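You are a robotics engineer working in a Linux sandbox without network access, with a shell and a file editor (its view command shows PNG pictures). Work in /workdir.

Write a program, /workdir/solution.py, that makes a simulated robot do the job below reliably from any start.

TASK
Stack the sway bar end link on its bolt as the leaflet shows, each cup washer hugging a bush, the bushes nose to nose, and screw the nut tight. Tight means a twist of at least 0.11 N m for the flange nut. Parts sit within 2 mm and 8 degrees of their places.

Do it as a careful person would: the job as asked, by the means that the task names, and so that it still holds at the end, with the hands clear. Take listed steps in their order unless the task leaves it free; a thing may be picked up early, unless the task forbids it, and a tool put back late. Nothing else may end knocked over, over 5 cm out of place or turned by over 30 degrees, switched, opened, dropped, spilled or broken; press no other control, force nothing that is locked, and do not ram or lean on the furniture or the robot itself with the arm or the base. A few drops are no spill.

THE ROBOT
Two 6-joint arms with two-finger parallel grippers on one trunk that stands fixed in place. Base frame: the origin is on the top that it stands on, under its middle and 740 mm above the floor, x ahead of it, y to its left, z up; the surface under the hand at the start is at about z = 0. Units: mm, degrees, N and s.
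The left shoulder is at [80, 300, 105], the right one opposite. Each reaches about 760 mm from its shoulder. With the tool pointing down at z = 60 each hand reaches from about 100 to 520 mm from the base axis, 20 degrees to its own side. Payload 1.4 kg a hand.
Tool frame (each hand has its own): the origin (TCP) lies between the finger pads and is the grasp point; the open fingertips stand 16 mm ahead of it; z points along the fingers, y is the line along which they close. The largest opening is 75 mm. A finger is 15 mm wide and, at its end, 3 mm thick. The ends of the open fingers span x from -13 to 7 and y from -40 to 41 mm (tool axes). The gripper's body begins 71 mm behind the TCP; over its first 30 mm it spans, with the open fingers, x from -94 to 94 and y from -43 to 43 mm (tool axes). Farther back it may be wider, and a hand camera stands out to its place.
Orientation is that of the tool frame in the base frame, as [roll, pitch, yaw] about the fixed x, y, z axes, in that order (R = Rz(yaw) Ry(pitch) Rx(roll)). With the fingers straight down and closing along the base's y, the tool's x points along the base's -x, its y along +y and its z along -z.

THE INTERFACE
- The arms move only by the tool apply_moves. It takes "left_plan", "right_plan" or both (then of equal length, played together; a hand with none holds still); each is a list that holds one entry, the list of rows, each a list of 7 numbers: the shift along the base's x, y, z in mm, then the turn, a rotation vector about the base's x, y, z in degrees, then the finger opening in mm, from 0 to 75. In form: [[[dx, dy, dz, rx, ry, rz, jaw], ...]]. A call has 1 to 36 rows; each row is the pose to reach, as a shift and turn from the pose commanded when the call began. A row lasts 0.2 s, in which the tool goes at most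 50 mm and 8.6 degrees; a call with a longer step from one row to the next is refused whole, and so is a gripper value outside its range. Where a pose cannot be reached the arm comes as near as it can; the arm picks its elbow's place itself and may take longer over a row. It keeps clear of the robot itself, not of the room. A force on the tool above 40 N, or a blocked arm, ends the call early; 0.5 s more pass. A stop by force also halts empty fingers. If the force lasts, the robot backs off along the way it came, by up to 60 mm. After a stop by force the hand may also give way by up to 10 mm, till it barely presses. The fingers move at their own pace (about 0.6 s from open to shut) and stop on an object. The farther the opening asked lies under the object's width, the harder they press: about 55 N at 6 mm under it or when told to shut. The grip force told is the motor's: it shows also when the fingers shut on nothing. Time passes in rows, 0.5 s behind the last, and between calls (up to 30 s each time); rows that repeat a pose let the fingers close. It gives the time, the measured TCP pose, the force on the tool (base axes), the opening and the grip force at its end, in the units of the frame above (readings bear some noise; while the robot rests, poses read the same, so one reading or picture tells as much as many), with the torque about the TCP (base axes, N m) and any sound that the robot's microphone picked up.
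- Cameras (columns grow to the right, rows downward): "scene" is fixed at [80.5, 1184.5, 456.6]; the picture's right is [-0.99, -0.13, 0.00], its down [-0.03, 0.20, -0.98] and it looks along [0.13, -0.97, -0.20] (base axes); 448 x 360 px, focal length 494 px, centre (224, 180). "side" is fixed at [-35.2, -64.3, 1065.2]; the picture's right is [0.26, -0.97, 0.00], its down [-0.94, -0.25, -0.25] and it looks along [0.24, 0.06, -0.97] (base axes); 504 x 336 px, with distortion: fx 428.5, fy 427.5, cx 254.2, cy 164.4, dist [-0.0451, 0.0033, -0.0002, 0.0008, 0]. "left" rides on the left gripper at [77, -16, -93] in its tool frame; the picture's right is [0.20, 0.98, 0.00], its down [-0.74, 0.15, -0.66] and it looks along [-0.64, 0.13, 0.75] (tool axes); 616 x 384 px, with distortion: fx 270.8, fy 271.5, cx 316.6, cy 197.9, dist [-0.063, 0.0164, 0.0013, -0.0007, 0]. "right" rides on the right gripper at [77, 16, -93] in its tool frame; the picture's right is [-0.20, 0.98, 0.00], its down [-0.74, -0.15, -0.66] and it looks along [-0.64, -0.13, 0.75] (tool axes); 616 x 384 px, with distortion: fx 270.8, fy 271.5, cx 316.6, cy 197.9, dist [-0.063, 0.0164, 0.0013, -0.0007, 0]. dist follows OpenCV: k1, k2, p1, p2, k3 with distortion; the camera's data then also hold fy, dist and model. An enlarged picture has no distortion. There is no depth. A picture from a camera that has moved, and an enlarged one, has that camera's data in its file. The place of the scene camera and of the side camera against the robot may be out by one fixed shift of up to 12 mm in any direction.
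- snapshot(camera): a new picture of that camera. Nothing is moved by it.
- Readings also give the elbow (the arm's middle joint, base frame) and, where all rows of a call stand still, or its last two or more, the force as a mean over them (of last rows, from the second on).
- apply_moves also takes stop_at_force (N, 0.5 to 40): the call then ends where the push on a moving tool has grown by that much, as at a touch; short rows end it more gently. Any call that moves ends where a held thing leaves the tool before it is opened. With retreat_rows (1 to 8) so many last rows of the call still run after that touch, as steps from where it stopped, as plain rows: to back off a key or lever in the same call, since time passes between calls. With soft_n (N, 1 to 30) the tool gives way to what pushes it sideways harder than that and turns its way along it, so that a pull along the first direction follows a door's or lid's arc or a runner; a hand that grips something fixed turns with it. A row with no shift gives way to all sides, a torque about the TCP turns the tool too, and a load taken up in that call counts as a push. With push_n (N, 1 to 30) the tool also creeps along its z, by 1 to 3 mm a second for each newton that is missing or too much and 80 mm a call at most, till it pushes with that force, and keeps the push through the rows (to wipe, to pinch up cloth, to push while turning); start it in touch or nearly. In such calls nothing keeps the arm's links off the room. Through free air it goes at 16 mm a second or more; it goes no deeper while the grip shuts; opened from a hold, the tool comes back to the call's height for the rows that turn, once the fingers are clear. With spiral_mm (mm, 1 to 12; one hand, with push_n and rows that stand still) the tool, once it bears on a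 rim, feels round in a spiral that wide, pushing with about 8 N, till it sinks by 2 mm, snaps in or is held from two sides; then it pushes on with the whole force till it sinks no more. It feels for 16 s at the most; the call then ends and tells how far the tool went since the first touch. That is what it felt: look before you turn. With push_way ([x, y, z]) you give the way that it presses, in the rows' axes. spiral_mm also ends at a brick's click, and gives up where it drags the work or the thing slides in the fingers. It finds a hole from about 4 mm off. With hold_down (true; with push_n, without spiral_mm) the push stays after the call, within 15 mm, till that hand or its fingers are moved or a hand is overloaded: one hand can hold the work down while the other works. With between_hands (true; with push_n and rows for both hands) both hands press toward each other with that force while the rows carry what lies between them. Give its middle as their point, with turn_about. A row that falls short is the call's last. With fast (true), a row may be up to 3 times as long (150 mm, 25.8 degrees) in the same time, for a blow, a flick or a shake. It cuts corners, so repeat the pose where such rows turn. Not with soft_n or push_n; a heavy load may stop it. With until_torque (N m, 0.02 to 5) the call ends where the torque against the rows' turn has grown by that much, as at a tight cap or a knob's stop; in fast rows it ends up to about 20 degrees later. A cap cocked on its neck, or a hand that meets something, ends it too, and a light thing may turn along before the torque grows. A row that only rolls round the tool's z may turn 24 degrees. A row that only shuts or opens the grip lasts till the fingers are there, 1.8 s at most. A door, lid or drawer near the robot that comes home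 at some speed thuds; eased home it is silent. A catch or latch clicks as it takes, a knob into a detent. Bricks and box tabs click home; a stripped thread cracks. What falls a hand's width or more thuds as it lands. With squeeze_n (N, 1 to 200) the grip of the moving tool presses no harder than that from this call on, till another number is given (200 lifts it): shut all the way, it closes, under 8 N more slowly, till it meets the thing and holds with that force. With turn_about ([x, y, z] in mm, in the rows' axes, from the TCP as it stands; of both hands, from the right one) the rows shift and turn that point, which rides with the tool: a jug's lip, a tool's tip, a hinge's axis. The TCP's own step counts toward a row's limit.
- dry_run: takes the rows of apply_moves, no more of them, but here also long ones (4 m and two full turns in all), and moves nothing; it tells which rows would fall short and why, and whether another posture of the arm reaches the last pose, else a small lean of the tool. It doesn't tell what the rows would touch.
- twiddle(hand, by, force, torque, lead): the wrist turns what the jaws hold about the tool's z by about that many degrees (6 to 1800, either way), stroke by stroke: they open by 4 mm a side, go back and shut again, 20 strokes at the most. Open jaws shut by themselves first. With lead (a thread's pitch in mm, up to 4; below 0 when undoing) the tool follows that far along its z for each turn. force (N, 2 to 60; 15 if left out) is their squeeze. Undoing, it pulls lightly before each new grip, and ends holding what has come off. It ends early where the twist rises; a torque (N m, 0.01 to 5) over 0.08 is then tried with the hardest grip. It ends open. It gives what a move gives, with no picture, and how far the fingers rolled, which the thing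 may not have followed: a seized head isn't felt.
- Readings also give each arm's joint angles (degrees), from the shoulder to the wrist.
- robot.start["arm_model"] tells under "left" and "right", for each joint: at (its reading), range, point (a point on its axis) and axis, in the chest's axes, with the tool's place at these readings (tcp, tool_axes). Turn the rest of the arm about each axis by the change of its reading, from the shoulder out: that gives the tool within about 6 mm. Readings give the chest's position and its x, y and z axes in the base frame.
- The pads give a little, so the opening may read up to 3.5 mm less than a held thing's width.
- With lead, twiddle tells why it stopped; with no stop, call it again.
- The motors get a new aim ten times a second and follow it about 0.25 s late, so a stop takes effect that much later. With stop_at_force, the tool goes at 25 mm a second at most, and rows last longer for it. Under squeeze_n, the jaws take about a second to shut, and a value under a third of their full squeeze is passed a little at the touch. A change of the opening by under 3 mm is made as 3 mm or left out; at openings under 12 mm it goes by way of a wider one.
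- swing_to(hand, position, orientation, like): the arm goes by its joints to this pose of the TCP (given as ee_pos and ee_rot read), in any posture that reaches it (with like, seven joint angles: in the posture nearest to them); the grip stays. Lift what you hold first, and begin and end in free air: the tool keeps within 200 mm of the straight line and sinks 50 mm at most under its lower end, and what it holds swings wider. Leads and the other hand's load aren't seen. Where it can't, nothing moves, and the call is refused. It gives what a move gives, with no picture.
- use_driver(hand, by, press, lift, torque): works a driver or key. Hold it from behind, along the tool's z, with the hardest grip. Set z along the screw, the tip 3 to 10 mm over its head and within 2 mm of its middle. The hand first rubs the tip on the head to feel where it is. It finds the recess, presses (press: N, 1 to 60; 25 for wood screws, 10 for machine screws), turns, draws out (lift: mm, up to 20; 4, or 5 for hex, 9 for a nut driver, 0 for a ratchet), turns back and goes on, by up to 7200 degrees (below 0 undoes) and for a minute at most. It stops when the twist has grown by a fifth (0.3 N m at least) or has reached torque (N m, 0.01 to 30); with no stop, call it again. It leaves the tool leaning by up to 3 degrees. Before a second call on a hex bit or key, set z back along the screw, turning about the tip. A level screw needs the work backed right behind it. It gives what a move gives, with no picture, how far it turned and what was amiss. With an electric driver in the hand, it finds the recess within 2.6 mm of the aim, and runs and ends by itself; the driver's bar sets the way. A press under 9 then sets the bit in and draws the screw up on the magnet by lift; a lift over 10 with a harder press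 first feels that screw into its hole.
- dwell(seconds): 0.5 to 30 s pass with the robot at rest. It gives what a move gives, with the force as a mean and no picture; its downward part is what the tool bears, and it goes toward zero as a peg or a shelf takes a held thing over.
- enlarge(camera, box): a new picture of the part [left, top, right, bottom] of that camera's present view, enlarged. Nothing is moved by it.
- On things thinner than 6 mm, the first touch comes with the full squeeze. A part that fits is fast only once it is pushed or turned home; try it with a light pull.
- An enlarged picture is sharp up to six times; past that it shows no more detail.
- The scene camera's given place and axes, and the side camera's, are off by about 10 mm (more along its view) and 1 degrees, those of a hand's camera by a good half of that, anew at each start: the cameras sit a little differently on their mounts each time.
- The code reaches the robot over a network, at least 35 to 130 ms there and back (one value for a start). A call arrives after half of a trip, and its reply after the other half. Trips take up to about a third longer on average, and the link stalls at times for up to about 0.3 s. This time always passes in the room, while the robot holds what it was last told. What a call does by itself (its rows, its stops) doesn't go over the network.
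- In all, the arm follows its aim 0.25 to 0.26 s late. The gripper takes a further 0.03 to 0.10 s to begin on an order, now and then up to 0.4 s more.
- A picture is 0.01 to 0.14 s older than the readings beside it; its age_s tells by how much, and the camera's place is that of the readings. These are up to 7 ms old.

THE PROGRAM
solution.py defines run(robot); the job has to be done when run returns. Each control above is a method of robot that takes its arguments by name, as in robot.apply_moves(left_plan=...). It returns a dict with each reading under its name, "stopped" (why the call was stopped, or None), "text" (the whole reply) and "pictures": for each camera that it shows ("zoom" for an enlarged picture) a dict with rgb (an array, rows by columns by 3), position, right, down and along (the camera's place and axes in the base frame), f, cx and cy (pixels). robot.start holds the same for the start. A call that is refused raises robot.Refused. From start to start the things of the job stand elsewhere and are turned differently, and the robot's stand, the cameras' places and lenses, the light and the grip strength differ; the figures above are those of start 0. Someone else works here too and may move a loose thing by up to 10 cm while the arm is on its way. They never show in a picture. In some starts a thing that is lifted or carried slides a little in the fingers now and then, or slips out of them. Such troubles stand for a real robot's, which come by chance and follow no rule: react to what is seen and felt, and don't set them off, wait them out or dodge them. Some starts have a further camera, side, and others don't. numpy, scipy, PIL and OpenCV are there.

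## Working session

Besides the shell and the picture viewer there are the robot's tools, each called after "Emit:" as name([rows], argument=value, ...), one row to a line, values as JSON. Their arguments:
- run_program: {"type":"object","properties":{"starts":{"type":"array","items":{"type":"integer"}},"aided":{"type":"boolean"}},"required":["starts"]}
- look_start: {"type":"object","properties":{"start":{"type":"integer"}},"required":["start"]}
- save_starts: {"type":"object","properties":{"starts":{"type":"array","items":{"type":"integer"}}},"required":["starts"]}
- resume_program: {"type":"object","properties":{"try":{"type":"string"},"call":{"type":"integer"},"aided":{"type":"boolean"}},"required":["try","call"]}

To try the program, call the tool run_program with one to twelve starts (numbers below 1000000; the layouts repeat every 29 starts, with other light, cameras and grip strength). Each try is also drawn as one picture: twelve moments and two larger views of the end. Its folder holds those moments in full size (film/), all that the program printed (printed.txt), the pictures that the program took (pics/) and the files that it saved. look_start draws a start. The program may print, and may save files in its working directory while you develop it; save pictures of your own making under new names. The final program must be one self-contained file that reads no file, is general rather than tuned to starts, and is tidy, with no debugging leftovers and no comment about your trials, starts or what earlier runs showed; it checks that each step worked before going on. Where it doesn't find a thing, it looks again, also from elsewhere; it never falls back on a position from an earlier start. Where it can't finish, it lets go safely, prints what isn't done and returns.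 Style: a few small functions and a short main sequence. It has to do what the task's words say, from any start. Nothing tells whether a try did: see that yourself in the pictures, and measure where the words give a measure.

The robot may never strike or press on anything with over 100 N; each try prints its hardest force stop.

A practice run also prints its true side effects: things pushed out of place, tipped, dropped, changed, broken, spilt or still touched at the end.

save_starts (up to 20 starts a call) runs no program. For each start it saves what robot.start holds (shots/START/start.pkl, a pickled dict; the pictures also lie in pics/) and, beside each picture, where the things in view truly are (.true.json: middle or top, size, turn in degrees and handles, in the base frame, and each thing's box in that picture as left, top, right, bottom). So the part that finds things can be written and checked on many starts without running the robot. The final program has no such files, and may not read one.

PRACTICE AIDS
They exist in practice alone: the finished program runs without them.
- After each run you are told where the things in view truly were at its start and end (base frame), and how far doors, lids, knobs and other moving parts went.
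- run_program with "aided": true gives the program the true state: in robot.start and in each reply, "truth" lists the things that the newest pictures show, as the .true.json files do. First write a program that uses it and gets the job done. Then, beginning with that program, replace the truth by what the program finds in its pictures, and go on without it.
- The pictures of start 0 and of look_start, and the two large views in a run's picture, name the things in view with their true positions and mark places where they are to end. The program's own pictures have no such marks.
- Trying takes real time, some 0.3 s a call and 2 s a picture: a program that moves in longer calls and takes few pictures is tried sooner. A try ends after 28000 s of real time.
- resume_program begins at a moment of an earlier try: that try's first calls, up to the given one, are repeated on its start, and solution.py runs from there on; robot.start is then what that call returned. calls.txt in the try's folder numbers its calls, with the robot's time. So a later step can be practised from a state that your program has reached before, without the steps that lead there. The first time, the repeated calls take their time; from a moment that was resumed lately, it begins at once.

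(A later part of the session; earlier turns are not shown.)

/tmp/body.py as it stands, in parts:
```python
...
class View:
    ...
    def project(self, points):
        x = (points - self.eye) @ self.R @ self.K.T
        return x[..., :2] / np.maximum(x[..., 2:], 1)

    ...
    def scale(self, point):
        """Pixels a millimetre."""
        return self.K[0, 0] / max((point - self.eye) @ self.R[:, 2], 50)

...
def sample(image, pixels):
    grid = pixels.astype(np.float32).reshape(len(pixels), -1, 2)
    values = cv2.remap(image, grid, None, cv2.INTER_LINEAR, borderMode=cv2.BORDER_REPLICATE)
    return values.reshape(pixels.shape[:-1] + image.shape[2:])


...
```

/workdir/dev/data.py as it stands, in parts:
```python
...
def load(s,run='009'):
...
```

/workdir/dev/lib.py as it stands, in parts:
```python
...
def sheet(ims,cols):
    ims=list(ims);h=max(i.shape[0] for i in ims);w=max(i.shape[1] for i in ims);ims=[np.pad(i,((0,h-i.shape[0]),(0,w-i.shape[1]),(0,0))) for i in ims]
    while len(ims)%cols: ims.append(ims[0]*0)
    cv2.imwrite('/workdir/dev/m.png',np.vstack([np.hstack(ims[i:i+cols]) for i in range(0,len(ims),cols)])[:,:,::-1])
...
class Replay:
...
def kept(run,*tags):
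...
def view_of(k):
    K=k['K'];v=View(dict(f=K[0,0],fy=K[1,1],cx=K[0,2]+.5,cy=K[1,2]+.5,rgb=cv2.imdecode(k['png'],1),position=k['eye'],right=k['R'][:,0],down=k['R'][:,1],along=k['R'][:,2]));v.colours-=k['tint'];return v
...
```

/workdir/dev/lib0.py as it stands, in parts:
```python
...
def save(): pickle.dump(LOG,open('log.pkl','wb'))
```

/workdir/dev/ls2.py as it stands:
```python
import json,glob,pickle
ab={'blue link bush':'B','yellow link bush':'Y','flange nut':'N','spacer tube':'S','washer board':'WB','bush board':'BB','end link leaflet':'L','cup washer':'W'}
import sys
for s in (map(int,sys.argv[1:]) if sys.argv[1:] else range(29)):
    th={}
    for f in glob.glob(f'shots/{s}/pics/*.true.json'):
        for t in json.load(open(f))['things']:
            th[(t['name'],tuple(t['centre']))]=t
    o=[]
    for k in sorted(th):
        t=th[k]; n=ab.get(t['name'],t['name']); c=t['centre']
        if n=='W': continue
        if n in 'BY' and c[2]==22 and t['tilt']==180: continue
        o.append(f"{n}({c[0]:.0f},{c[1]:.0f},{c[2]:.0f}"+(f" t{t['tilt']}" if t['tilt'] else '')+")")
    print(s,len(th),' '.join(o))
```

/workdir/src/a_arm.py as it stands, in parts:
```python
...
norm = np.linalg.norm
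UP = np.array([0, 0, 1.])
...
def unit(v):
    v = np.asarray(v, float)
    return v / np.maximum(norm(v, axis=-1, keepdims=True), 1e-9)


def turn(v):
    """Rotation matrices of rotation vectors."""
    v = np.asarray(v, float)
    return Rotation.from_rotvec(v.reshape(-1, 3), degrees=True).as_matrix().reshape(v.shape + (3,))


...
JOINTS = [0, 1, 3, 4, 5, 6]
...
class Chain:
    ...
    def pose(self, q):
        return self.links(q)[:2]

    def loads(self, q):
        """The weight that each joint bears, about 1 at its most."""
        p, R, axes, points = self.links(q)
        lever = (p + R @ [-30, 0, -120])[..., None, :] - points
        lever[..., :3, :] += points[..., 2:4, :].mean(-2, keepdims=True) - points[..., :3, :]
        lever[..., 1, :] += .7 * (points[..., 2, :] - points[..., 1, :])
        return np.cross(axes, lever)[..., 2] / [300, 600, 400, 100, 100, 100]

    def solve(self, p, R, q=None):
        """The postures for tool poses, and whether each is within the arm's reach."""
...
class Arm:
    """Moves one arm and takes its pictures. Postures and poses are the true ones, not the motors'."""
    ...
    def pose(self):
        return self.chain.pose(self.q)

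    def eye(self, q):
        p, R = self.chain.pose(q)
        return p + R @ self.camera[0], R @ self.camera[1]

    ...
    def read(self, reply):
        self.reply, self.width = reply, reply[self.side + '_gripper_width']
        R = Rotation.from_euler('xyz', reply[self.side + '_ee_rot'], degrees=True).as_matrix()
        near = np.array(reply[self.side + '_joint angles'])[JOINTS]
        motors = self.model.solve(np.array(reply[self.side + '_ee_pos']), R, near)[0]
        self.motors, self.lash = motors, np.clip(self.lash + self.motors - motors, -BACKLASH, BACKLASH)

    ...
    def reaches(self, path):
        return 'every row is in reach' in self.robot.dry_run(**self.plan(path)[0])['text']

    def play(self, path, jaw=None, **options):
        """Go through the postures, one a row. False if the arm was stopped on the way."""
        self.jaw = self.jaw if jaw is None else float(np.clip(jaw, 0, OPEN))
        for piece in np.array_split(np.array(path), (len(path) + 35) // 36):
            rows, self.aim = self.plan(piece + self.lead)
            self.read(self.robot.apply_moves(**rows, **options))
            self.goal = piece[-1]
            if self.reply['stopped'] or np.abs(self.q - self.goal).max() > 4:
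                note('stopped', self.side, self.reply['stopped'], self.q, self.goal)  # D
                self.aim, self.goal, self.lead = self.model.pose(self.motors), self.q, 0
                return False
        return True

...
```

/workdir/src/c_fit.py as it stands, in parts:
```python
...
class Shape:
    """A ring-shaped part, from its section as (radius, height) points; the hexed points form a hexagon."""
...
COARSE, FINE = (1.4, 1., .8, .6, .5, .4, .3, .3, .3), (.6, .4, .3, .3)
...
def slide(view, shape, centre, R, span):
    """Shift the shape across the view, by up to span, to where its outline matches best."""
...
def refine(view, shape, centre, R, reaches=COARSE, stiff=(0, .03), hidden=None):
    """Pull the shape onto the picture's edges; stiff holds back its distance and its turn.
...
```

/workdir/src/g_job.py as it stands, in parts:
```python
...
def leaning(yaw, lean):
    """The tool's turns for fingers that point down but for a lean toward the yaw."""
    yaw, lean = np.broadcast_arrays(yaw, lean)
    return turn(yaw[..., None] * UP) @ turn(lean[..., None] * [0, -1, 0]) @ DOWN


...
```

View /workdir/dev/m.png

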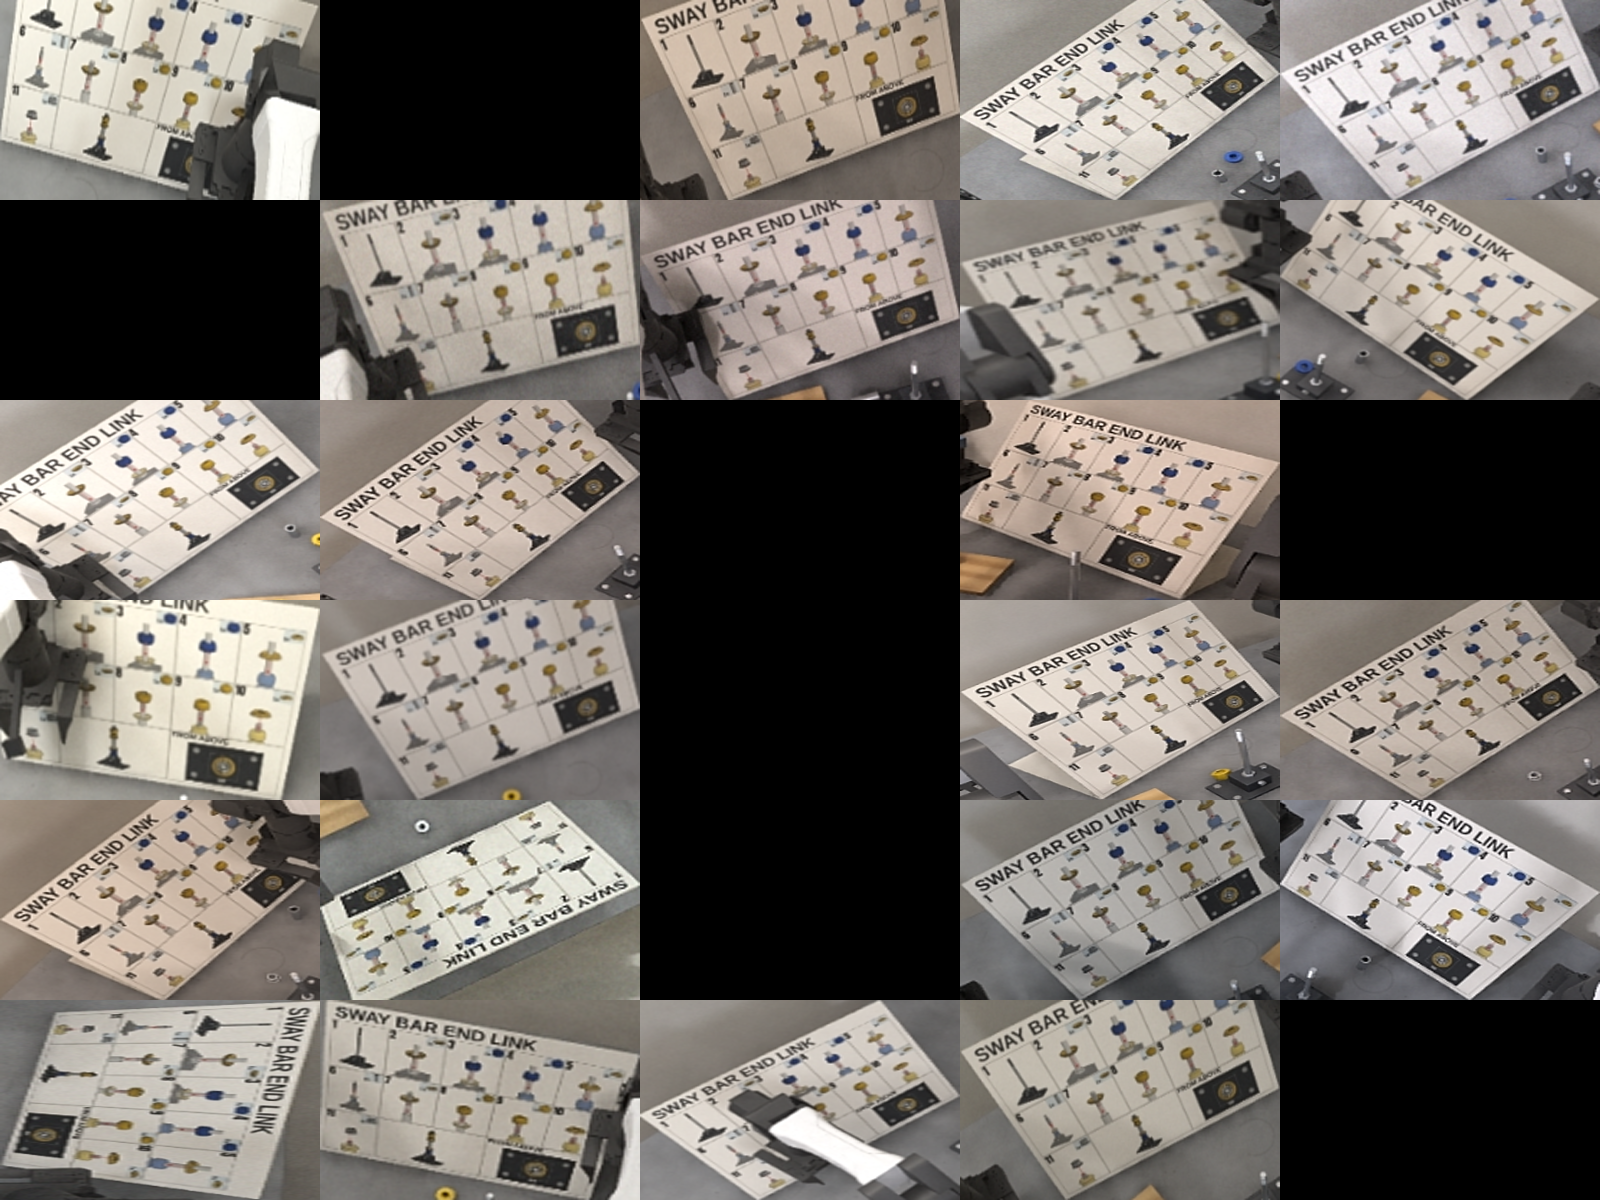

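```bash
cd /workdir; cat > dev/lag.py <<'E'
from lib import *
import collections
rows=[];texts=collections.Counter()
for d in sorted(glob.glob('/workdir/runs/012_*')):
    R=Replay(d);arms={s:Arm(R,s) for s in ('left','right')};cmd={s:a.aim for s,a in arms.items()}
    for i,(n,k,r) in enumerate(R.calls):
        if n=='dry_run' and 'every row is in reach' not in r['text']: print(d[-8:],i,r['text'][:330].replace('\n',' '))
        if n!='apply_moves': continue
        for s,a in arms.items():
            if s+'_plan' not in k: continue
            P=np.array(k[s+'_plan'][0]);p,Rm=cmd[s];ps,Rs=p+P[:,:3],turn(P[:,3:6])@Rm;cmd[s]=ps[-1],Rs[-1]
            q0=a.motors;a.read(r);qc=a.model.solve(ps[-1],Rs[-1],a.motors)[0]
            if r['stopped'] or np.abs(qc-a.motors).max()>4: cmd[s]=a.model.pose(a.motors);print('stop',d,i,r['text'][:300]);continue
            rows.append(np.r_[len(P),a.motors-q0,qc-a.motors,a.model.loads(a.motors),a.motors,int(d.split('start')[1]),s=='left'])
rows=np.array(rows);np.save('/tmp/lag.npy',rows)
import matplotlib;matplotlib.use('Agg');import matplotlib.pyplot as plt
f,ax=plt.subplots(2,3,figsize=(15,9))
for j in range(6):
    a=ax.flat[j];dq,lag,load=rows[:,1+j],rows[:,7+j],rows[:,13+j] if j else rows[:,14]
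    for m,c in ((dq>2,'r'),(dq<-2,'b')): a.plot(load[m&(rows[:,0]!=18)],lag[m&(rows[:,0]!=18)],c+'.')
    m=rows[:,0]==18;a.plot(load[m],lag[m],'g.');a.grid();a.set_title(f'joint {j}')
plt.tight_layout();plt.savefig('/workdir/dev/m.png',dpi=80)
E
cd dev; python lag.py | cut -c1-380 | head -40
```

```text
_start10 114 left hand would fall short: row 19, 20, 21, 22, 23, 24 (row 19: the arm would meet the other arm; short by 33.0 mm and 4.0 degrees; no clear posture reaches the last pose from here; it does with the tool turned by [4.0, -12.0, 8.0] degrees about the base axes)
_start10 115 left hand would fall short: row 19, 20, 21, 22, 23, 24 (row 19: the arm would meet the other arm; short by 44.0 mm and 4.0 degrees; another posture of the arm reaches the last pose)
_start10 116 left hand would fall short: row 19, 20, 21, 22, 23, 24 (row 19: the arm would meet the other arm; short by 57.0 mm and 4.0 degrees; another posture of the arm reaches the last pose)
_start10 117 left hand would fall short: row 18, 19, 20, 21, 22, 23, 24 (row 18: the arm would meet the other arm; short by 10.0 mm and 1.0 degrees; another posture of the arm reaches the last pose)
_start10 118 left hand would fall short: row 18, 19, 20, 21, 22, 23, 24 (row 18: the arm would meet the other arm; short by 19.0 mm and 1.0 degrees; no clear posture reaches the last pose from here; it does with the tool turned by [-8.0, -12.0, 1.0] degrees about the base axes)
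_start10 119 left hand would fall short: row 18, 19, 20, 21, 22, 23, 24 (row 18: the arm would meet the other arm; short by 27.0 mm and 1.0 degrees; no clear posture reaches the last pose from here; it does with the tool turned by [-12.0, 5.0, -8.0] degrees about the base axes)
_start10 120 left hand would fall short: row 18, 19, 20, 21, 22, 23, 24 (row 18: the arm would meet the other arm; short by 32.0 mm and 1.0 degrees; no clear posture reaches the last pose from here; it does with the tool turned by [-13.0, 3.0, -7.0] degrees about the base axes)
_start10 121 left hand would fall short: row 18, 19, 20, 21, 22, 23, 24 (row 18: the arm would meet the other arm; short by 35.0 mm and 1.0 degrees; no clear posture reaches the last pose from here; it does with the tool turned by [-13.0, 0.0, -7.0] degrees about the base axes)
_start10 122 left hand would fall short: row 20, 21, 22, 23, 24 (row 20: the arm would meet the other arm; short by 57.0 mm and 8.0 degrees; no clear posture reaches the last pose from here; it does with the tool turned by [8.0, -11.0, 6.0] degrees about the base axes)
_start10 123 left hand would fall short: row 19, 20, 21, 22, 23, 24 (row 19: the arm would meet the other arm; short by 11.0 mm and 2.0 degrees; no clear posture reaches the last pose from here; it does with the tool turned by [-1.0, -12.0, 9.0] degrees about the base axes)
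_start10 124 left hand would fall short: row 19, 20, 21, 22, 23, 24 (row 19: the arm would meet the other arm; short by 20.0 mm and 3.0 degrees; no clear posture reaches the last pose from here; it does with the tool turned by [1.0, -12.0, 8.0] degrees about the base axes)
_start10 125 left hand would fall short: row 20, 21, 22, 23, 24 (row 20: the arm would meet the other arm; short by 60.0 mm and 12.0 degrees; no clear posture reaches the last pose from here; it does with the tool turned by [-7.0, -26.0, 13.0] degrees about the base axes)
_start10 126 left hand would fall short: row 18, 19, 20, 21, 22, 23, 24 (row 18: the arm would meet the other arm; short by 39.0 mm and 1.0 degrees; no clear posture reaches the last pose from here; it does with the tool turned by [-13.0, -2.0, -7.0] degrees about the base axes)
_start10 127 left hand would fall short: row 19, 20, 21, 22, 23, 24 (row 19: the arm would meet the other arm; short by 28.0 mm and 3.0 degrees; no clear posture reaches the last pose from here; it does with the tool turned by [3.0, -11.0, 9.0] degrees about the base axes)
_start10 128 left hand would fall short: row 19, 20, 21, 22, 23, 24 (row 19: the arm would meet the other arm; short by 45.0 mm and 5.0 degrees; no clear posture reaches the last pose from here; it does with the tool turned by [5.0, -10.0, 9.0] degrees about the base axes)
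_start10 129 left hand would fall short: row 19, 20, 21, 22, 23, 24 (row 19: the arm would meet the other arm; short by 58.0 mm and 4.0 degrees; another posture of the arm reaches the last pose)
_start10 130 left hand would fall short: row 20, 21, 22, 23, 24 (row 20: the arm would meet the other arm; short by 55.0 mm and 8.0 degrees; no clear posture reaches the last pose from here; it does with the tool turned by [10.0, -9.0, 7.0] degrees about the base axes)
_start10 131 left hand would fall short: row 19, 20, 21, 22, 23, 24 (row 19: the arm would meet the other arm; short by 15.0 mm and 2.0 degrees; no clear posture reaches the last pose from here; it does with the tool turned by [11.0, -7.0, 7.0] degrees about the base axes)
_start10 159 right hand would fall short: row 18, 19, 20, 21, 22, 23, 24 (row 18: the arm would meet the other arm; short by 52.0 mm and 0.0 degrees; no clear posture reaches the last pose from here)
_start10 160 right hand would fall short: row 18, 19, 20, 21, 22, 23, 24 (row 18: the arm would meet the other arm; short by 43.0 mm and 1.0 degrees; no clear posture reaches the last pose from here)
_start10 161 right hand would fall short: row 17, 18, 19, 20, 21, 22, 23, 24 (row 17: the arm would meet the other arm; short by 3.0 mm and 0.0 degrees; no clear posture reaches the last pose from here)
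_start10 162 right hand would fall short: row 18, 19, 20, 21, 22, 23, 24 (row 18: the arm would meet the other arm; short by 32.0 mm and 1.0 degrees; no clear posture reaches the last pose from here)
_start10 163 right hand would fall short: row 18, 19, 20, 21, 22, 23, 24 (row 18: the arm would meet the other arm; short by 18.0 mm and 1.0 degrees; no clear posture reaches the last pose from here)
_start10 164 right hand would fall short: row 18, 19, 20, 21, 22, 23, 24 (row 18: the arm would meet the other arm; short by 4.0 mm and 0.0 degrees; no clear posture reaches the last pose from here)
_start10 165 right hand would fall short: row 18, 19, 20, 21, 22, 23, 24 (row 18: the arm would meet the other arm; short by 25.0 mm and 2.0 degrees; no clear posture reaches the last pose from here)
_start10 166 right hand would fall short: row 19, 20, 21, 22, 23, 24 (row 19: the arm would meet the other arm; short by 41.0 mm and 4.0 degrees; no clear posture reaches the last pose from here; it does with the tool turned by [13.0, 23.0, 14.0] degrees about the base axes)
_start10 167 right hand would fall short: row 18, 19, 20, 21, 22, 23, 24 (row 18: the arm would meet the other arm; short by 17.0 mm and 1.0 degrees; no clear posture reaches the last pose from here)
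_start10 168 right hand would fall short: row 19, 20, 21, 22, 23, 24 (row 19: the arm would meet the other arm; short by 34.0 mm and 4.0 degrees; no clear posture reaches the last pose from here; it does with the tool turned by [9.0, 25.0, 14.0] degrees about the base axes)
_start10 224 left hand would fall short: row 14, 15, 16, 17, 18, 19, 20, 21, 22, 23, 24 (row 14: the arm would meet the other arm; short by 12.0 mm and 2.0 degrees; another posture of the arm reaches the last pose)
_start10 225 left hand would fall short: row 14, 15, 16, 17, 18, 19, 20, 21, 22, 23, 24 (row 14: the arm would meet the other arm; short by 13.0 mm and 0.0 degrees; no clear posture reaches the last pose from here; it does with the tool turned by [-13.0, 2.0, -8.0] degrees about the base axes)
2_start2 147 right hand would fall short: row 20, 21, 22, 23, 24 (row 20: the arm would meet the other arm; short by 25.0 mm and 1.0 degrees; no clear posture reaches the last pose from here; it does with the tool turned by [0.0, 14.0, 5.0] degrees about the base axes)
2_start2 148 right hand would fall short: row 20, 21, 22 (row 20: the arm would meet the other arm; short by 14.0 mm and 1.0 degrees; another posture of the arm reaches the last pose)
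2_start2 149 right hand would fall short: row 20, 21, 22, 23, 24 (row 20: the arm would meet the other arm; short by 37.0 mm and 1.0 degrees; no clear posture reaches the last pose from here; it does with the tool turned by [3.0, 14.0, 5.0] degrees about the base axes)
stop /workdir/runs/012_start2 161 clock: 274.7
left_ee_pos: [171.5, 186.3, 209.1]
left_ee_rot: [-144.4, 1.0, -154.5]
left_ft_force: [0.3, -0.5, 0.9]
left_mean force: [0.33, -0.56, 0.71]
left_torque: [-0.01, -0.02, 0.05]
left_gripper_width: 75.0Traceback (most recent call last):
  File "/workdir/dev/lag.py", line 16, in <module>
    import matplotlib;matplotlib.use('Agg');import matplotlib.pyplot as plt
    ^^^^^^^^^^^^^^^^^
ModuleNotFoundError: No module named 'matplotlib'
```

View /workdir/dev/m.png

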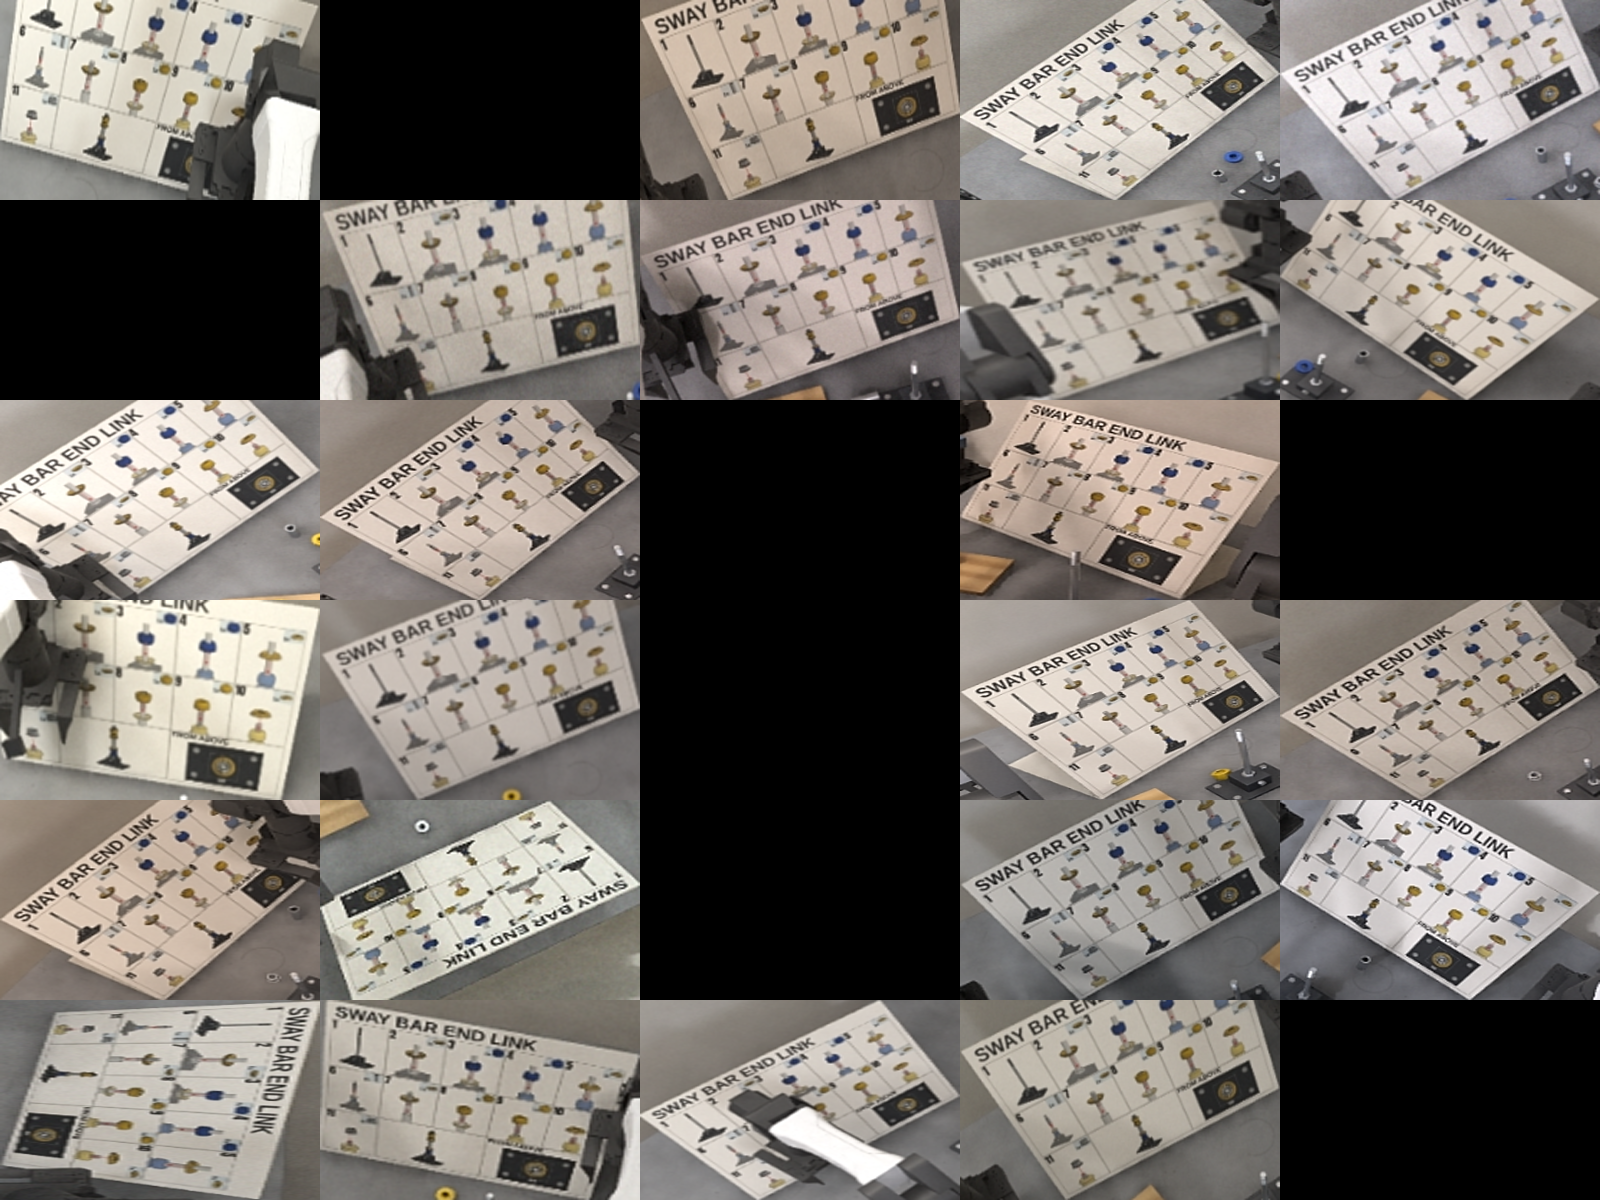

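```bash
cd /workdir/dev; sed -i '/^import matplotlib/,$d' lag.py; cat >> lag.py <<'E'
for j in range(6):
    dq,lag,load=rows[:,1+j],rows[:,7+j],rows[:,13+j] if j else rows[:,14]
    print('joint',j,'load range',np.percentile(load,[1,50,99]))
    edges=np.percentile(load,[0,20,40,60,80,92,100])
    for name,m in (('up',(dq>2)&(rows[:,0]!=18)),('down',(dq<-2)&(rows[:,0]!=18)),('dither',rows[:,0]==18)):
        print('  ',name,' '.join(f'[{a:.2f}: {np.mean(lag[k]):.2f}+-{np.std(lag[k]):.2f} n{k.sum()}]' for a,b in zip(edges,edges[1:]) for k in [m&(load>=a)&(load<=b)] if k.sum()>1))
E
python lag.py 2>&1| grep -v "meet the other arm" | grep -v '^left_\|^right_' | cut -c1-300 | tail -50
```

```text
stop /workdir/runs/012_start2 161 clock: 274.7
stop /workdir/runs/012_start22 105 clock: 166.8
stop /workdir/runs/012_start22 142 clock: 223.8
2_start7 211 left hand would fall short: row 19, 20, 21, 22, 23, 24 (row 19: the arm would meet the robot's body; short by 8.0 mm and 3.0 degrees; no clear posture reaches the last pose from here; it does with the tool turned by [-2.0, 13.0, -7.0] degrees about the base axes)
2_start7 212 left hand would fall short: row 19, 20, 21, 22, 23, 24 (row 19: the arm would meet the robot's body; short by 10.0 mm and 4.0 degrees; no clear posture reaches the last pose from here; it does with the tool turned by [-2.0, 12.0, -8.0] degrees about the base axes)
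joint 0 load range [-1.52 -0.52 -0.03]
   up [-1.57: 0.23+-0.14 n22] [-0.93: 0.23+-0.17 n25] [-0.66: 0.10+-0.39 n27] [-0.46: 0.20+-0.26 n49] [-0.28: 0.22+-0.26 n27] [-0.11: 0.23+-0.27 n38]
   down [-1.57: -0.28+-0.19 n24] [-0.93: -0.30+-0.22 n42] [-0.66: -0.32+-0.28 n35] [-0.46: -0.28+-0.22 n38] [-0.28: -0.28+-0.32 n37] [-0.11: -0.20+-0.16 n14]
   dither [-1.57: -0.05+-0.17 n20] [-0.93: -0.11+-0.27 n20] [-0.66: -0.01+-0.27 n20] [-0.46: -0.10+-0.53 n11] [-0.28: -0.22+-0.19 n12]
joint 1 load range [-1.52 -0.52 -0.03]
   up [-1.57: 0.63+-0.41 n43] [-0.93: 0.60+-0.23 n45] [-0.66: 0.53+-0.42 n29] [-0.46: 0.32+-0.19 n42] [-0.28: 0.18+-0.15 n13]
   down [-1.57: -0.87+-0.47 n16] [-0.93: -0.77+-0.30 n35] [-0.66: -0.55+-0.31 n34] [-0.46: -0.45+-0.38 n55] [-0.28: -0.35+-0.19 n52] [-0.11: -0.33+-0.18 n28]
   dither [-1.57: -0.07+-0.29 n20] [-0.93: -0.10+-0.26 n20] [-0.66: -0.15+-0.23 n20] [-0.46: 0.17+-0.47 n11] [-0.28: -0.40+-0.09 n12]
joint 2 load range [-1.17 -0.97 -0.84]
   up [-1.17: 0.35+-0.70 n52] [-1.03: 0.24+-0.56 n47] [-0.99: 0.36+-0.31 n36] [-0.95: 0.33+-0.47 n55] [-0.92: 0.41+-0.24 n41] [-0.89: 0.32+-0.54 n21]
   down [-1.17: -0.95+-0.76 n42] [-1.03: -0.62+-0.47 n47] [-0.99: -0.95+-0.73 n59] [-0.95: -0.62+-0.54 n50] [-0.92: -0.34+-0.84 n22] [-0.89: -0.48+-0.27 n9]
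   dither [-1.17: -0.36+-0.31 n24] [-1.03: -0.48+-0.58 n25] [-0.99: -0.64+-0.80 n10] [-0.95: -0.08+-0.16 n8] [-0.92: -0.46+-0.83 n8] [-0.89: -0.04+-0.10 n8]
joint 3 load range [-1.   -0.45  0.2 ]
   up [-1.01: 0.70+-0.54 n25] [-0.56: 0.74+-0.53 n55] [-0.49: 0.85+-0.55 n37] [-0.38: 0.80+-0.71 n31] [-0.12: 0.73+-0.47 n25] [0.05: 0.66+-0.26 n17]
   down [-1.01: -0.60+-0.46 n93] [-0.56: -0.40+-0.64 n35] [-0.49: -0.40+-0.82 n42] [-0.38: -0.32+-0.72 n51] [-0.12: -0.32+-0.52 n23] [0.05: -0.76+-0.32 n14]
   dither [-1.01: 0.60+-0.27 n13] [-0.56: 0.37+-0.65 n22] [-0.49: 0.37+-0.56 n13] [-0.38: 0.35+-0.85 n17] [-0.12: 0.36+-0.76 n10] [0.05: -0.02+-0.08 n8]
joint 4 load range [-0.38 -0.01  0.38]
   up [-0.38: 0.34+-0.17 n17] [-0.12: 0.45+-0.25 n21] [-0.05: 0.43+-0.49 n27] [-0.00: 0.43+-0.40 n38] [0.08: 0.53+-0.18 n27] [0.20: 0.48+-0.19 n19]
   down [-0.38: -0.52+-0.21 n76] [-0.12: -0.55+-0.24 n39] [-0.05: -0.78+-0.55 n25] [-0.00: -0.54+-0.34 n14] [0.08: -0.24+-0.01 n2] [0.20: -0.44+-0.23 n24]
   dither [-0.38: -0.07+-0.12 n6] [-0.12: 0.23+-0.35 n26] [-0.05: -0.17+-0.52 n18] [-0.00: -0.14+-0.51 n23] [0.08: 0.10+-0.14 n10]
joint 5 load range [-0.13  0.    0.08]
   up [-0.13: 0.36+-0.30 n25] [-0.01: 0.38+-0.27 n28] [0.00: 0.34+-0.37 n27] [0.00: 0.40+-0.25 n22] [0.02: 0.47+-0.19 n22] [0.05: 0.45+-0.24 n36]
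   down [-0.13: -0.50+-0.34 n63] [-0.01: -0.54+-0.38 n26] [0.00: -0.55+-0.26 n8] [0.00: -0.43+-0.21 n28] [0.02: -0.51+-0.29 n22] [0.05: -0.48+-0.29 n7]
   dither [-0.13: 0.07+-0.13 n7] [-0.01: -0.28+-0.43 n21] [0.00: 0.16+-0.35 n34] [0.00: 0.02+-0.15 n19] [0.02: 0.10+-0.11 n2]
```

```bash
cd /workdir/dev; cat > t_bolt.py <<'E'
from lib import *
K=kept('012_*','bolt');ims=[]
for k in K[:40]:
    v=view_of(k);tip=k['tip'];side=unit(np.cross(tip-v.eye,UP))
    z,u=np.mgrid[10:-32:-1/6,-15:15:1/6]
    px=v.project(tip+u[...,None]*side+z[...,None]*UP)
    im=sample(v.rgb,px).copy();cv2.putText(im,f"{k['s']}:{k['call']} {np.degrees(np.arcsin(-unit(tip-v.eye)[2])):.0f} {v.scale(tip):.1f}",(2,12),0,.45,(0,255,0));ims.append(im)
sheet(ims,8);print(len(K))
E
python t_bolt.py
```

```text
46
```

View /workdir/dev/m.png

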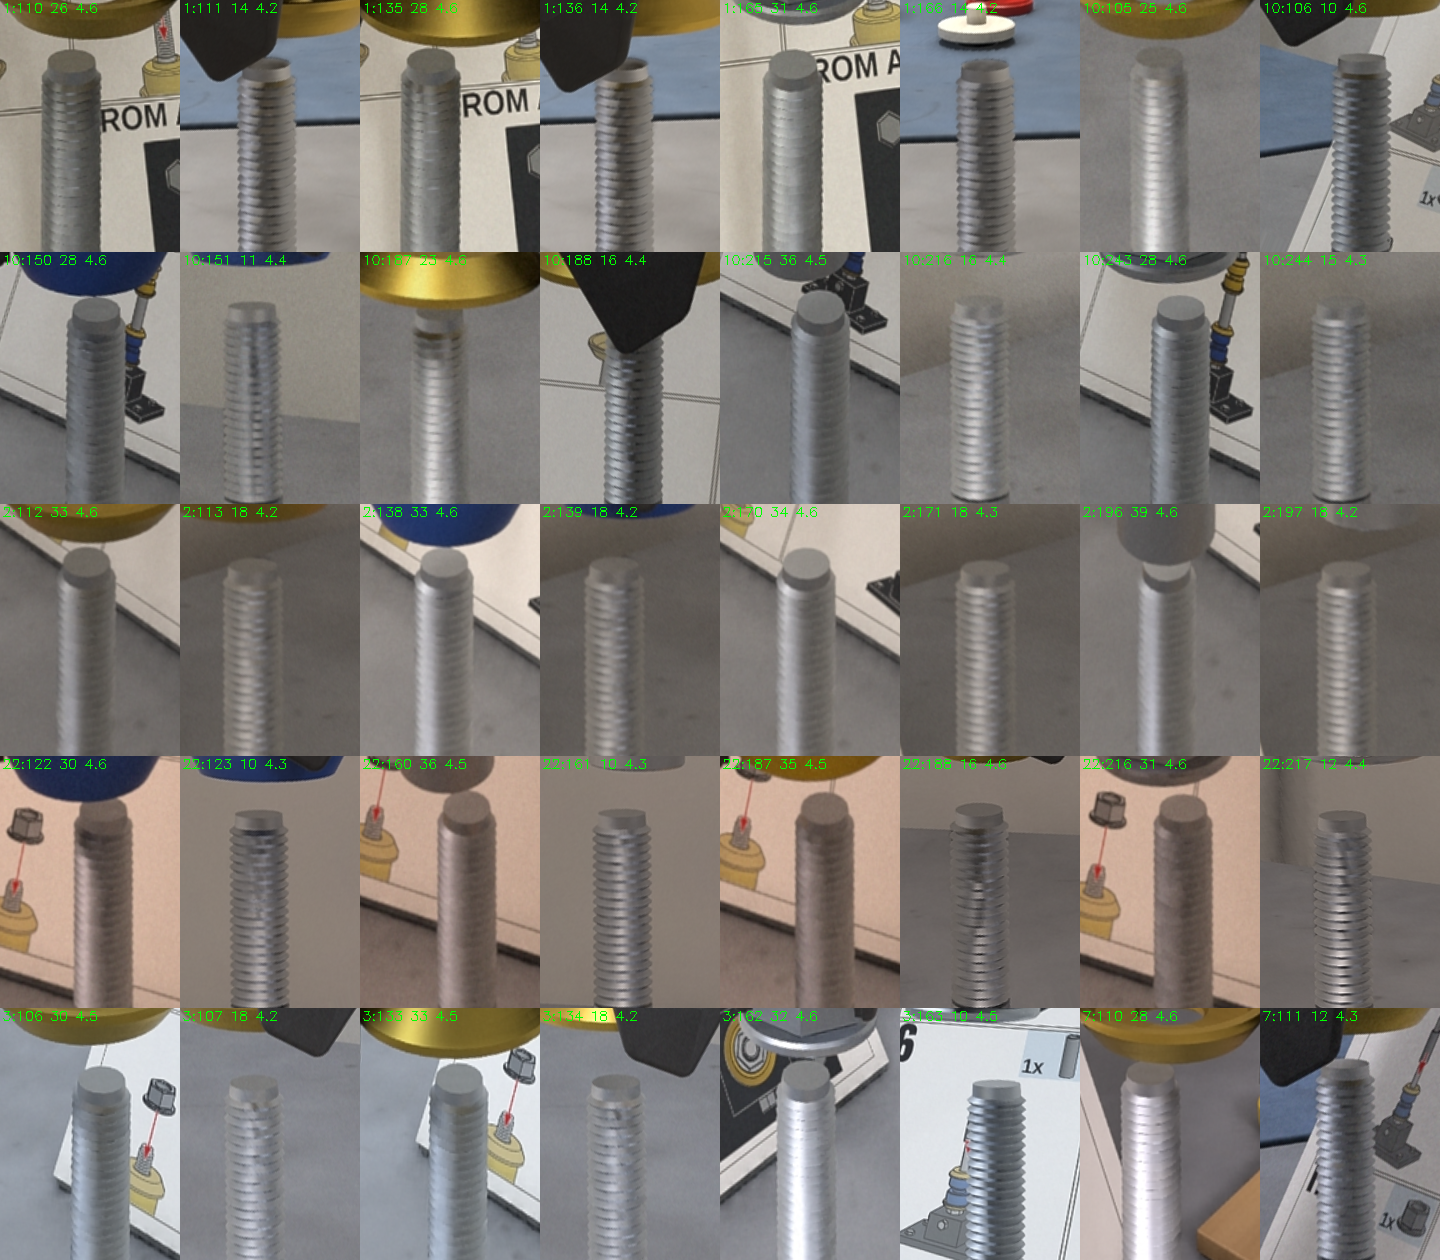

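```bash
cd /workdir/dev; cat > t_bolt.py <<'E'
from lib import *
K=kept('012_*','bolt');ims=[]
def bolt_in(view, tip, length):
    side = unit(np.cross(tip - view.eye, UP))
    z, u = np.mgrid[-4.5:-length:-.25, -11:11.01:.1]
    strip = sample(view.colours, view.project(tip + u[..., None] * side + z[..., None] * UP))
    slope = np.gradient(ndimage.uniform_filter1d(strip, 12, 0), axis=1)
    sharp = norm(slope - ndimage.median_filter(slope, (1, 25, 1)), axis=2)
    edge = np.sqrt(sharp).mean(0)
    match = ndimage.gaussian_filter1d(edge[:-96] + edge[96:], 1.5)
    return u[0, 48 + match.argmax()], match.max() / np.median(match)
TIP=Shape([(.1,-7),(4.8,-7),(4.8,4),(4,4.8),(4,7),(.1,7)])
for k in K:
    v=view_of(k);tip=k['tip'];side=unit(np.cross(tip-v.eye,UP))
    a,b=bolt_in(v,tip,26),bolt_in(v,tip,12)
    _,c,R=slide(v,TIP,tip-7*UP,np.eye(3),6)
    _,sh,c,R=refine(v,TIP,c,R,FINE,(50,50))
    print(k['s'],k['call'],np.array(a),np.array(b),np.array([(c-tip)@side,sh,c[2]+7-tip[2]]), '***' if abs(a[0]-b[0])>.25 else '', '###' if abs(a[0]-(c-tip)@side)>.25 else '')
E
python t_bolt.py
```

```text
1 110 [-3.2   3.12] [-3.1   1.83] [-3.18  0.57 -0.02]  
1 111 [-0.6   4.21] [-0.7   3.39] [-0.69  0.68 -0.37]  
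1 135 [-3.3   3.25] [-3.3   2.03] [-3.28  0.58  0.11]  
1 136 [-1.1   4.54] [-1.1   3.49] [-1.11  0.64 -0.4 ]  
1 165 [-3.    4.89] [-2.9   5.01] [-2.92  0.63 -0.36]  
1 166 [-0.8   4.34] [-0.9   4.16] [-0.87  0.43  3.64]  
10 105 [-1.9   2.32] [-2.    2.32] [-1.95  0.42  0.7 ]  
10 106 [1.7  3.57] [1.8  2.89] [1.81 0.58 0.59]  
10 150 [0.9  4.34] [1.  5.8] [0.98 0.61 0.54]  
10 151 [1.4  1.66] [1.4  1.91] [-3.1   0.37  1.19]  ###
10 187 [-1.9   1.64] [5.   1.44] [-1.91  0.45  0.43] *** 
10 188 [0.5  3.84] [0.5 3.1] [ 0.52  0.45 -3.05]  
10 215 [1.9  2.93] [1.8  3.64] [1.73 0.58 0.74]  
10 216 [-1.7   2.39] [-1.8   2.77] [-1.83  0.52  1.91]  
10 243 [1.7  4.68] [1.7  5.95] [1.72 0.57 0.75]  
10 244 [-1.5   2.38] [-1.5   2.84] [-1.57  0.54  1.82]  
2 112 [-0.4   3.13] [-0.4  3.6] [-0.5   0.46  0.39]  
2 113 [-2.9   2.77] [-2.9   2.97] [-3.    0.51 -0.11]  
2 138 [-0.9   3.68] [-0.9  4.9] [-0.98  0.55  0.4 ]  
2 139 [-2.6   2.87] [-2.7   3.14] [-2.71  0.51  0.07]  
2 170 [-0.5   3.32] [-0.6   4.24] [-0.63  0.59  0.27]  
2 171 [-0.8   3.05] [-0.8   2.93] [-0.9   0.58 -0.47]  
2 196 [-0.4   2.32] [-0.3   2.77] [-0.49  0.38  1.57]  
2 197 [-0.6   2.78] [-0.6   2.83] [-0.66  0.57 -0.59]  
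22 122 [2.1  5.32] [2.1  5.14] [ 2.08  0.46 -0.59]  
22 123 [-1.9   2.68] [-2.    2.58] [-1.99  0.59  0.54]  
22 160 [2.7  4.06] [2.7  4.86] [2.72 0.58 1.16]  
22 161 [-1.4   3.31] [-1.4  3. ] [-1.48  0.6   0.68]  
22 187 [2.4  4.23] [2.3  5.02] [2.36 0.59 0.97]  
22 188 [-1.7   1.39] [-1.8  1.9] [-1.91  0.57  1.2 ]  
22 216 [2.1  5.26] [2.1  5.33] [2.12 0.59 1.11]  
22 217 [-2.    1.58] [3.3  1.88] [-1.77  0.41  0.36] *** 
3 106 [1.7  4.58] [1.8  6.42] [ 1.77  0.65 -1.24]  
3 107 [-2.6   1.71] [1.9  1.65] [-3.    0.32 -2.  ] *** ###
3 133 [1.4  4.31] [1.4  4.26] [ 1.38  0.62 -0.95]  
3 134 [-2.3   1.63] [2.3 1.6] [-2.52  0.38 -1.91] *** 
3 162 [-0.8   2.37] [-0.8  2.7] [-0.8   0.55 -0.51]  
3 163 [0.7 3.6] [0.7  4.66] [ 0.7   0.55 -2.19]  
7 110 [-3.3   2.98] [-3.4   4.11] [-3.38  0.51 -0.34]  
7 111 [-0.8   2.08] [-0.9   2.03] [-0.91  0.45  0.9 ]  
7 136 [-1.3   5.37] [-1.3   6.29] [-1.28  0.49  1.  ]  
7 137 [-2.2   3.41] [-2.2   3.15] [-2.16  0.72  1.22]  
7 168 [-2.    2.99] [-2.    3.99] [-2.04  0.48 -0.45]  
7 169 [-1.1   2.04] [-1.2  2.1] [-1.23  0.42  0.46]  
7 195 [-1.8   5.15] [-1.8   5.62] [-1.79  0.5   0.83]  
7 196 [-1.5   3.73] [-1.5   3.75] [-1.55  0.62  1.14]  
```

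```bash
cd /workdir/dev; cat > t_bolt.py <<'E'
from lib import *
K=kept('012_*','bolt');ims=[]
def bolt_in(view, tip, length,w):
    side = unit(np.cross(tip - view.eye, UP))
    z, u = np.mgrid[-4.5:-length:-.25, -11:11.01:.1]
    strip = sample(view.colours, view.project(tip + u[..., None] * side + z[..., None] * UP))
    even = ndimage.uniform_filter1d(strip, 6, 0)
    slope = np.gradient(ndimage.uniform_filter1d(even, 6, 0), axis=1)
    edge = np.sqrt(norm(slope - ndimage.median_filter(slope, (1, 25, 1)), axis=2)).mean(0)
    stripes = np.cumsum(np.minimum(np.median(norm(strip - even, axis=2),0),.012))
    match = ndimage.gaussian_filter1d(edge[:-96] + edge[96:], 1.5) + w*(stripes[96:]-stripes[:-96])
    best=match.argmax();far=np.abs(np.arange(len(match))-best)>10
    return u[0, 48 + best], match.max() - match[far].max()
ref=[bolt_in(view_of(k),k['tip'],26,0)[0] for k in K];V=[view_of(k) for k in K]
for L in (26,12):
  for w in (0,.1,.2,.4,.8):
    r=np.array([bolt_in(v,k['tip'],L,w) for k,v in zip(K,V)]);d=r[:,0]-ref
    print(L,w,'bad',[(K[i]['s'],K[i]['call'],round(d[i],1)) for i in np.flatnonzero(abs(d)>.25)],np.sort(r[:,1])[:8]*100)
E
python t_bolt.py
```

```text
26 0 bad [] [0.19 1.33 1.43 1.98 2.17 2.51 2.85 2.86]
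26 0.1 bad [(10, 151, np.float64(-5.0))] [0.74 2.01 2.45 2.65 2.91 4.72 5.08 7.37]
26 0.2 bad [(10, 151, np.float64(-5.0))] [2.48 2.98 3.13 3.4  3.46 5.05 5.31 6.51]
26 0.4 bad [(10, 151, np.float64(-4.9))] [0.87 3.26 3.41 3.41 4.09 5.6  5.77 5.78]
26 0.8 bad [(10, 151, np.float64(-4.4)), (3, 162, np.float64(-5.4))] [0.71 4.28 5.21 5.29 5.88 6.73 6.93 8.28]
12 0 bad [(10, 187, np.float64(6.9)), (22, 217, np.float64(5.3)), (3, 107, np.float64(4.6)), (3, 134, np.float64(4.6))] [0.06 0.25 0.34 0.99 1.05 2.4  3.3  3.35]
12 0.1 bad [(10, 187, np.float64(-2.7))] [0.04 0.05 0.75 1.01 2.35 2.42 4.26 5.37]
12 0.2 bad [(10, 151, np.float64(-4.5)), (10, 187, np.float64(1.0))] [0.66 1.95 3.15 3.54 3.86 4.47 5.18 5.22]
12 0.4 bad [(10, 151, np.float64(-4.5))] [0.82 3.84 4.16 4.8  4.92 5.23 5.34 6.37]
12 0.8 bad [(10, 151, np.float64(-4.5)), (2, 112, np.float64(6.4))] [1.   1.3  1.73 2.63 4.05 5.08 5.5  6.6 ]
```

```bash
cd /workdir/dev; cat > t_reach.py <<'E'
from lib import *
import json
R=Replay('/workdir/runs/012_start3');a=Arm(R,'left');m=R.start['arm_model']['left'];print(m['range']);c=a.model
c.limits=np.array(m['range'])[JOINTS].T+np.outer([1,-1],[1]*6)
for r in range(240,620,40):
    out=[]
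    for lean in (0,5,10,15,20,25):
        z=np.arange(100,330,2.);p=c.points[0]*[1,1,0]+np.c_[r+0*z,0*z,z]
        q,ok=c.solve(p,np.broadcast_to(leaning(0,lean),(len(z),3,3)));out.append(int(z[ok].max()) if ok.any() else 0)
    print(r,out)
for s in range(29):
    th={}
    for f in glob.glob(f'/workdir/shots/{s}/pics/*.true.json'):
        for t in json.load(open(f))['things']: th[t['name']]=t
    b=[t for n,t in th.items() if 'bolt' in n or 'stand' in n or 'jig' in n]
    print(s,[(t['name'],t['centre']) for t in b] or list(th)[:0],end=';')
print(list(th))
E
python t_reach.py; python ls2.py | cut -c1-250
```

```text
[[-148.0, 173.0], [-88.0, 118.0], [0.0, 0.0], [2.0, 175.0], [-88.0, 88.0], [2.0, 178.0], [-118.0, 118.0]]
240 [174, 194, 212, 232, 254, 274]
280 [168, 190, 212, 234, 256, 278]
320 [156, 180, 204, 228, 252, 276]
360 [138, 164, 192, 218, 244, 268]
400 [108, 140, 170, 198, 226, 254]
440 [0, 102, 136, 170, 200, 230]
480 [0, 0, 0, 126, 162, 194]
520 [0, 0, 0, 0, 100, 142]
560 [0, 0, 0, 0, 0, 0]
600 [0, 0, 0, 0, 0, 0]
0 [];1 [];2 [];3 [];4 [];5 [];6 [];7 [];8 [];9 [];10 [];11 [];12 [];13 [];14 [];15 [];16 [];17 [];18 [];19 [];20 [];21 [];22 [];23 [];24 [];25 [];26 [];27 [];28 [];['cup washer', 'blue link bush', 'spacer tube', 'yellow link bush', 'flange nut', 'bush board', 'washer board', 'end link leaflet']
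0 0 
1 0 
2 0 
3 0 
4 0 
5 0 
6 0 
7 0 
8 0 
9 0 
10 0 
11 0 
12 0 
13 0 
14 0 
15 0 
16 0 
17 0 
18 0 
19 0 
20 0 
21 0 
22 0 
23 0 
24 0 
25 0 
26 0 
27 0 
28 0 
```

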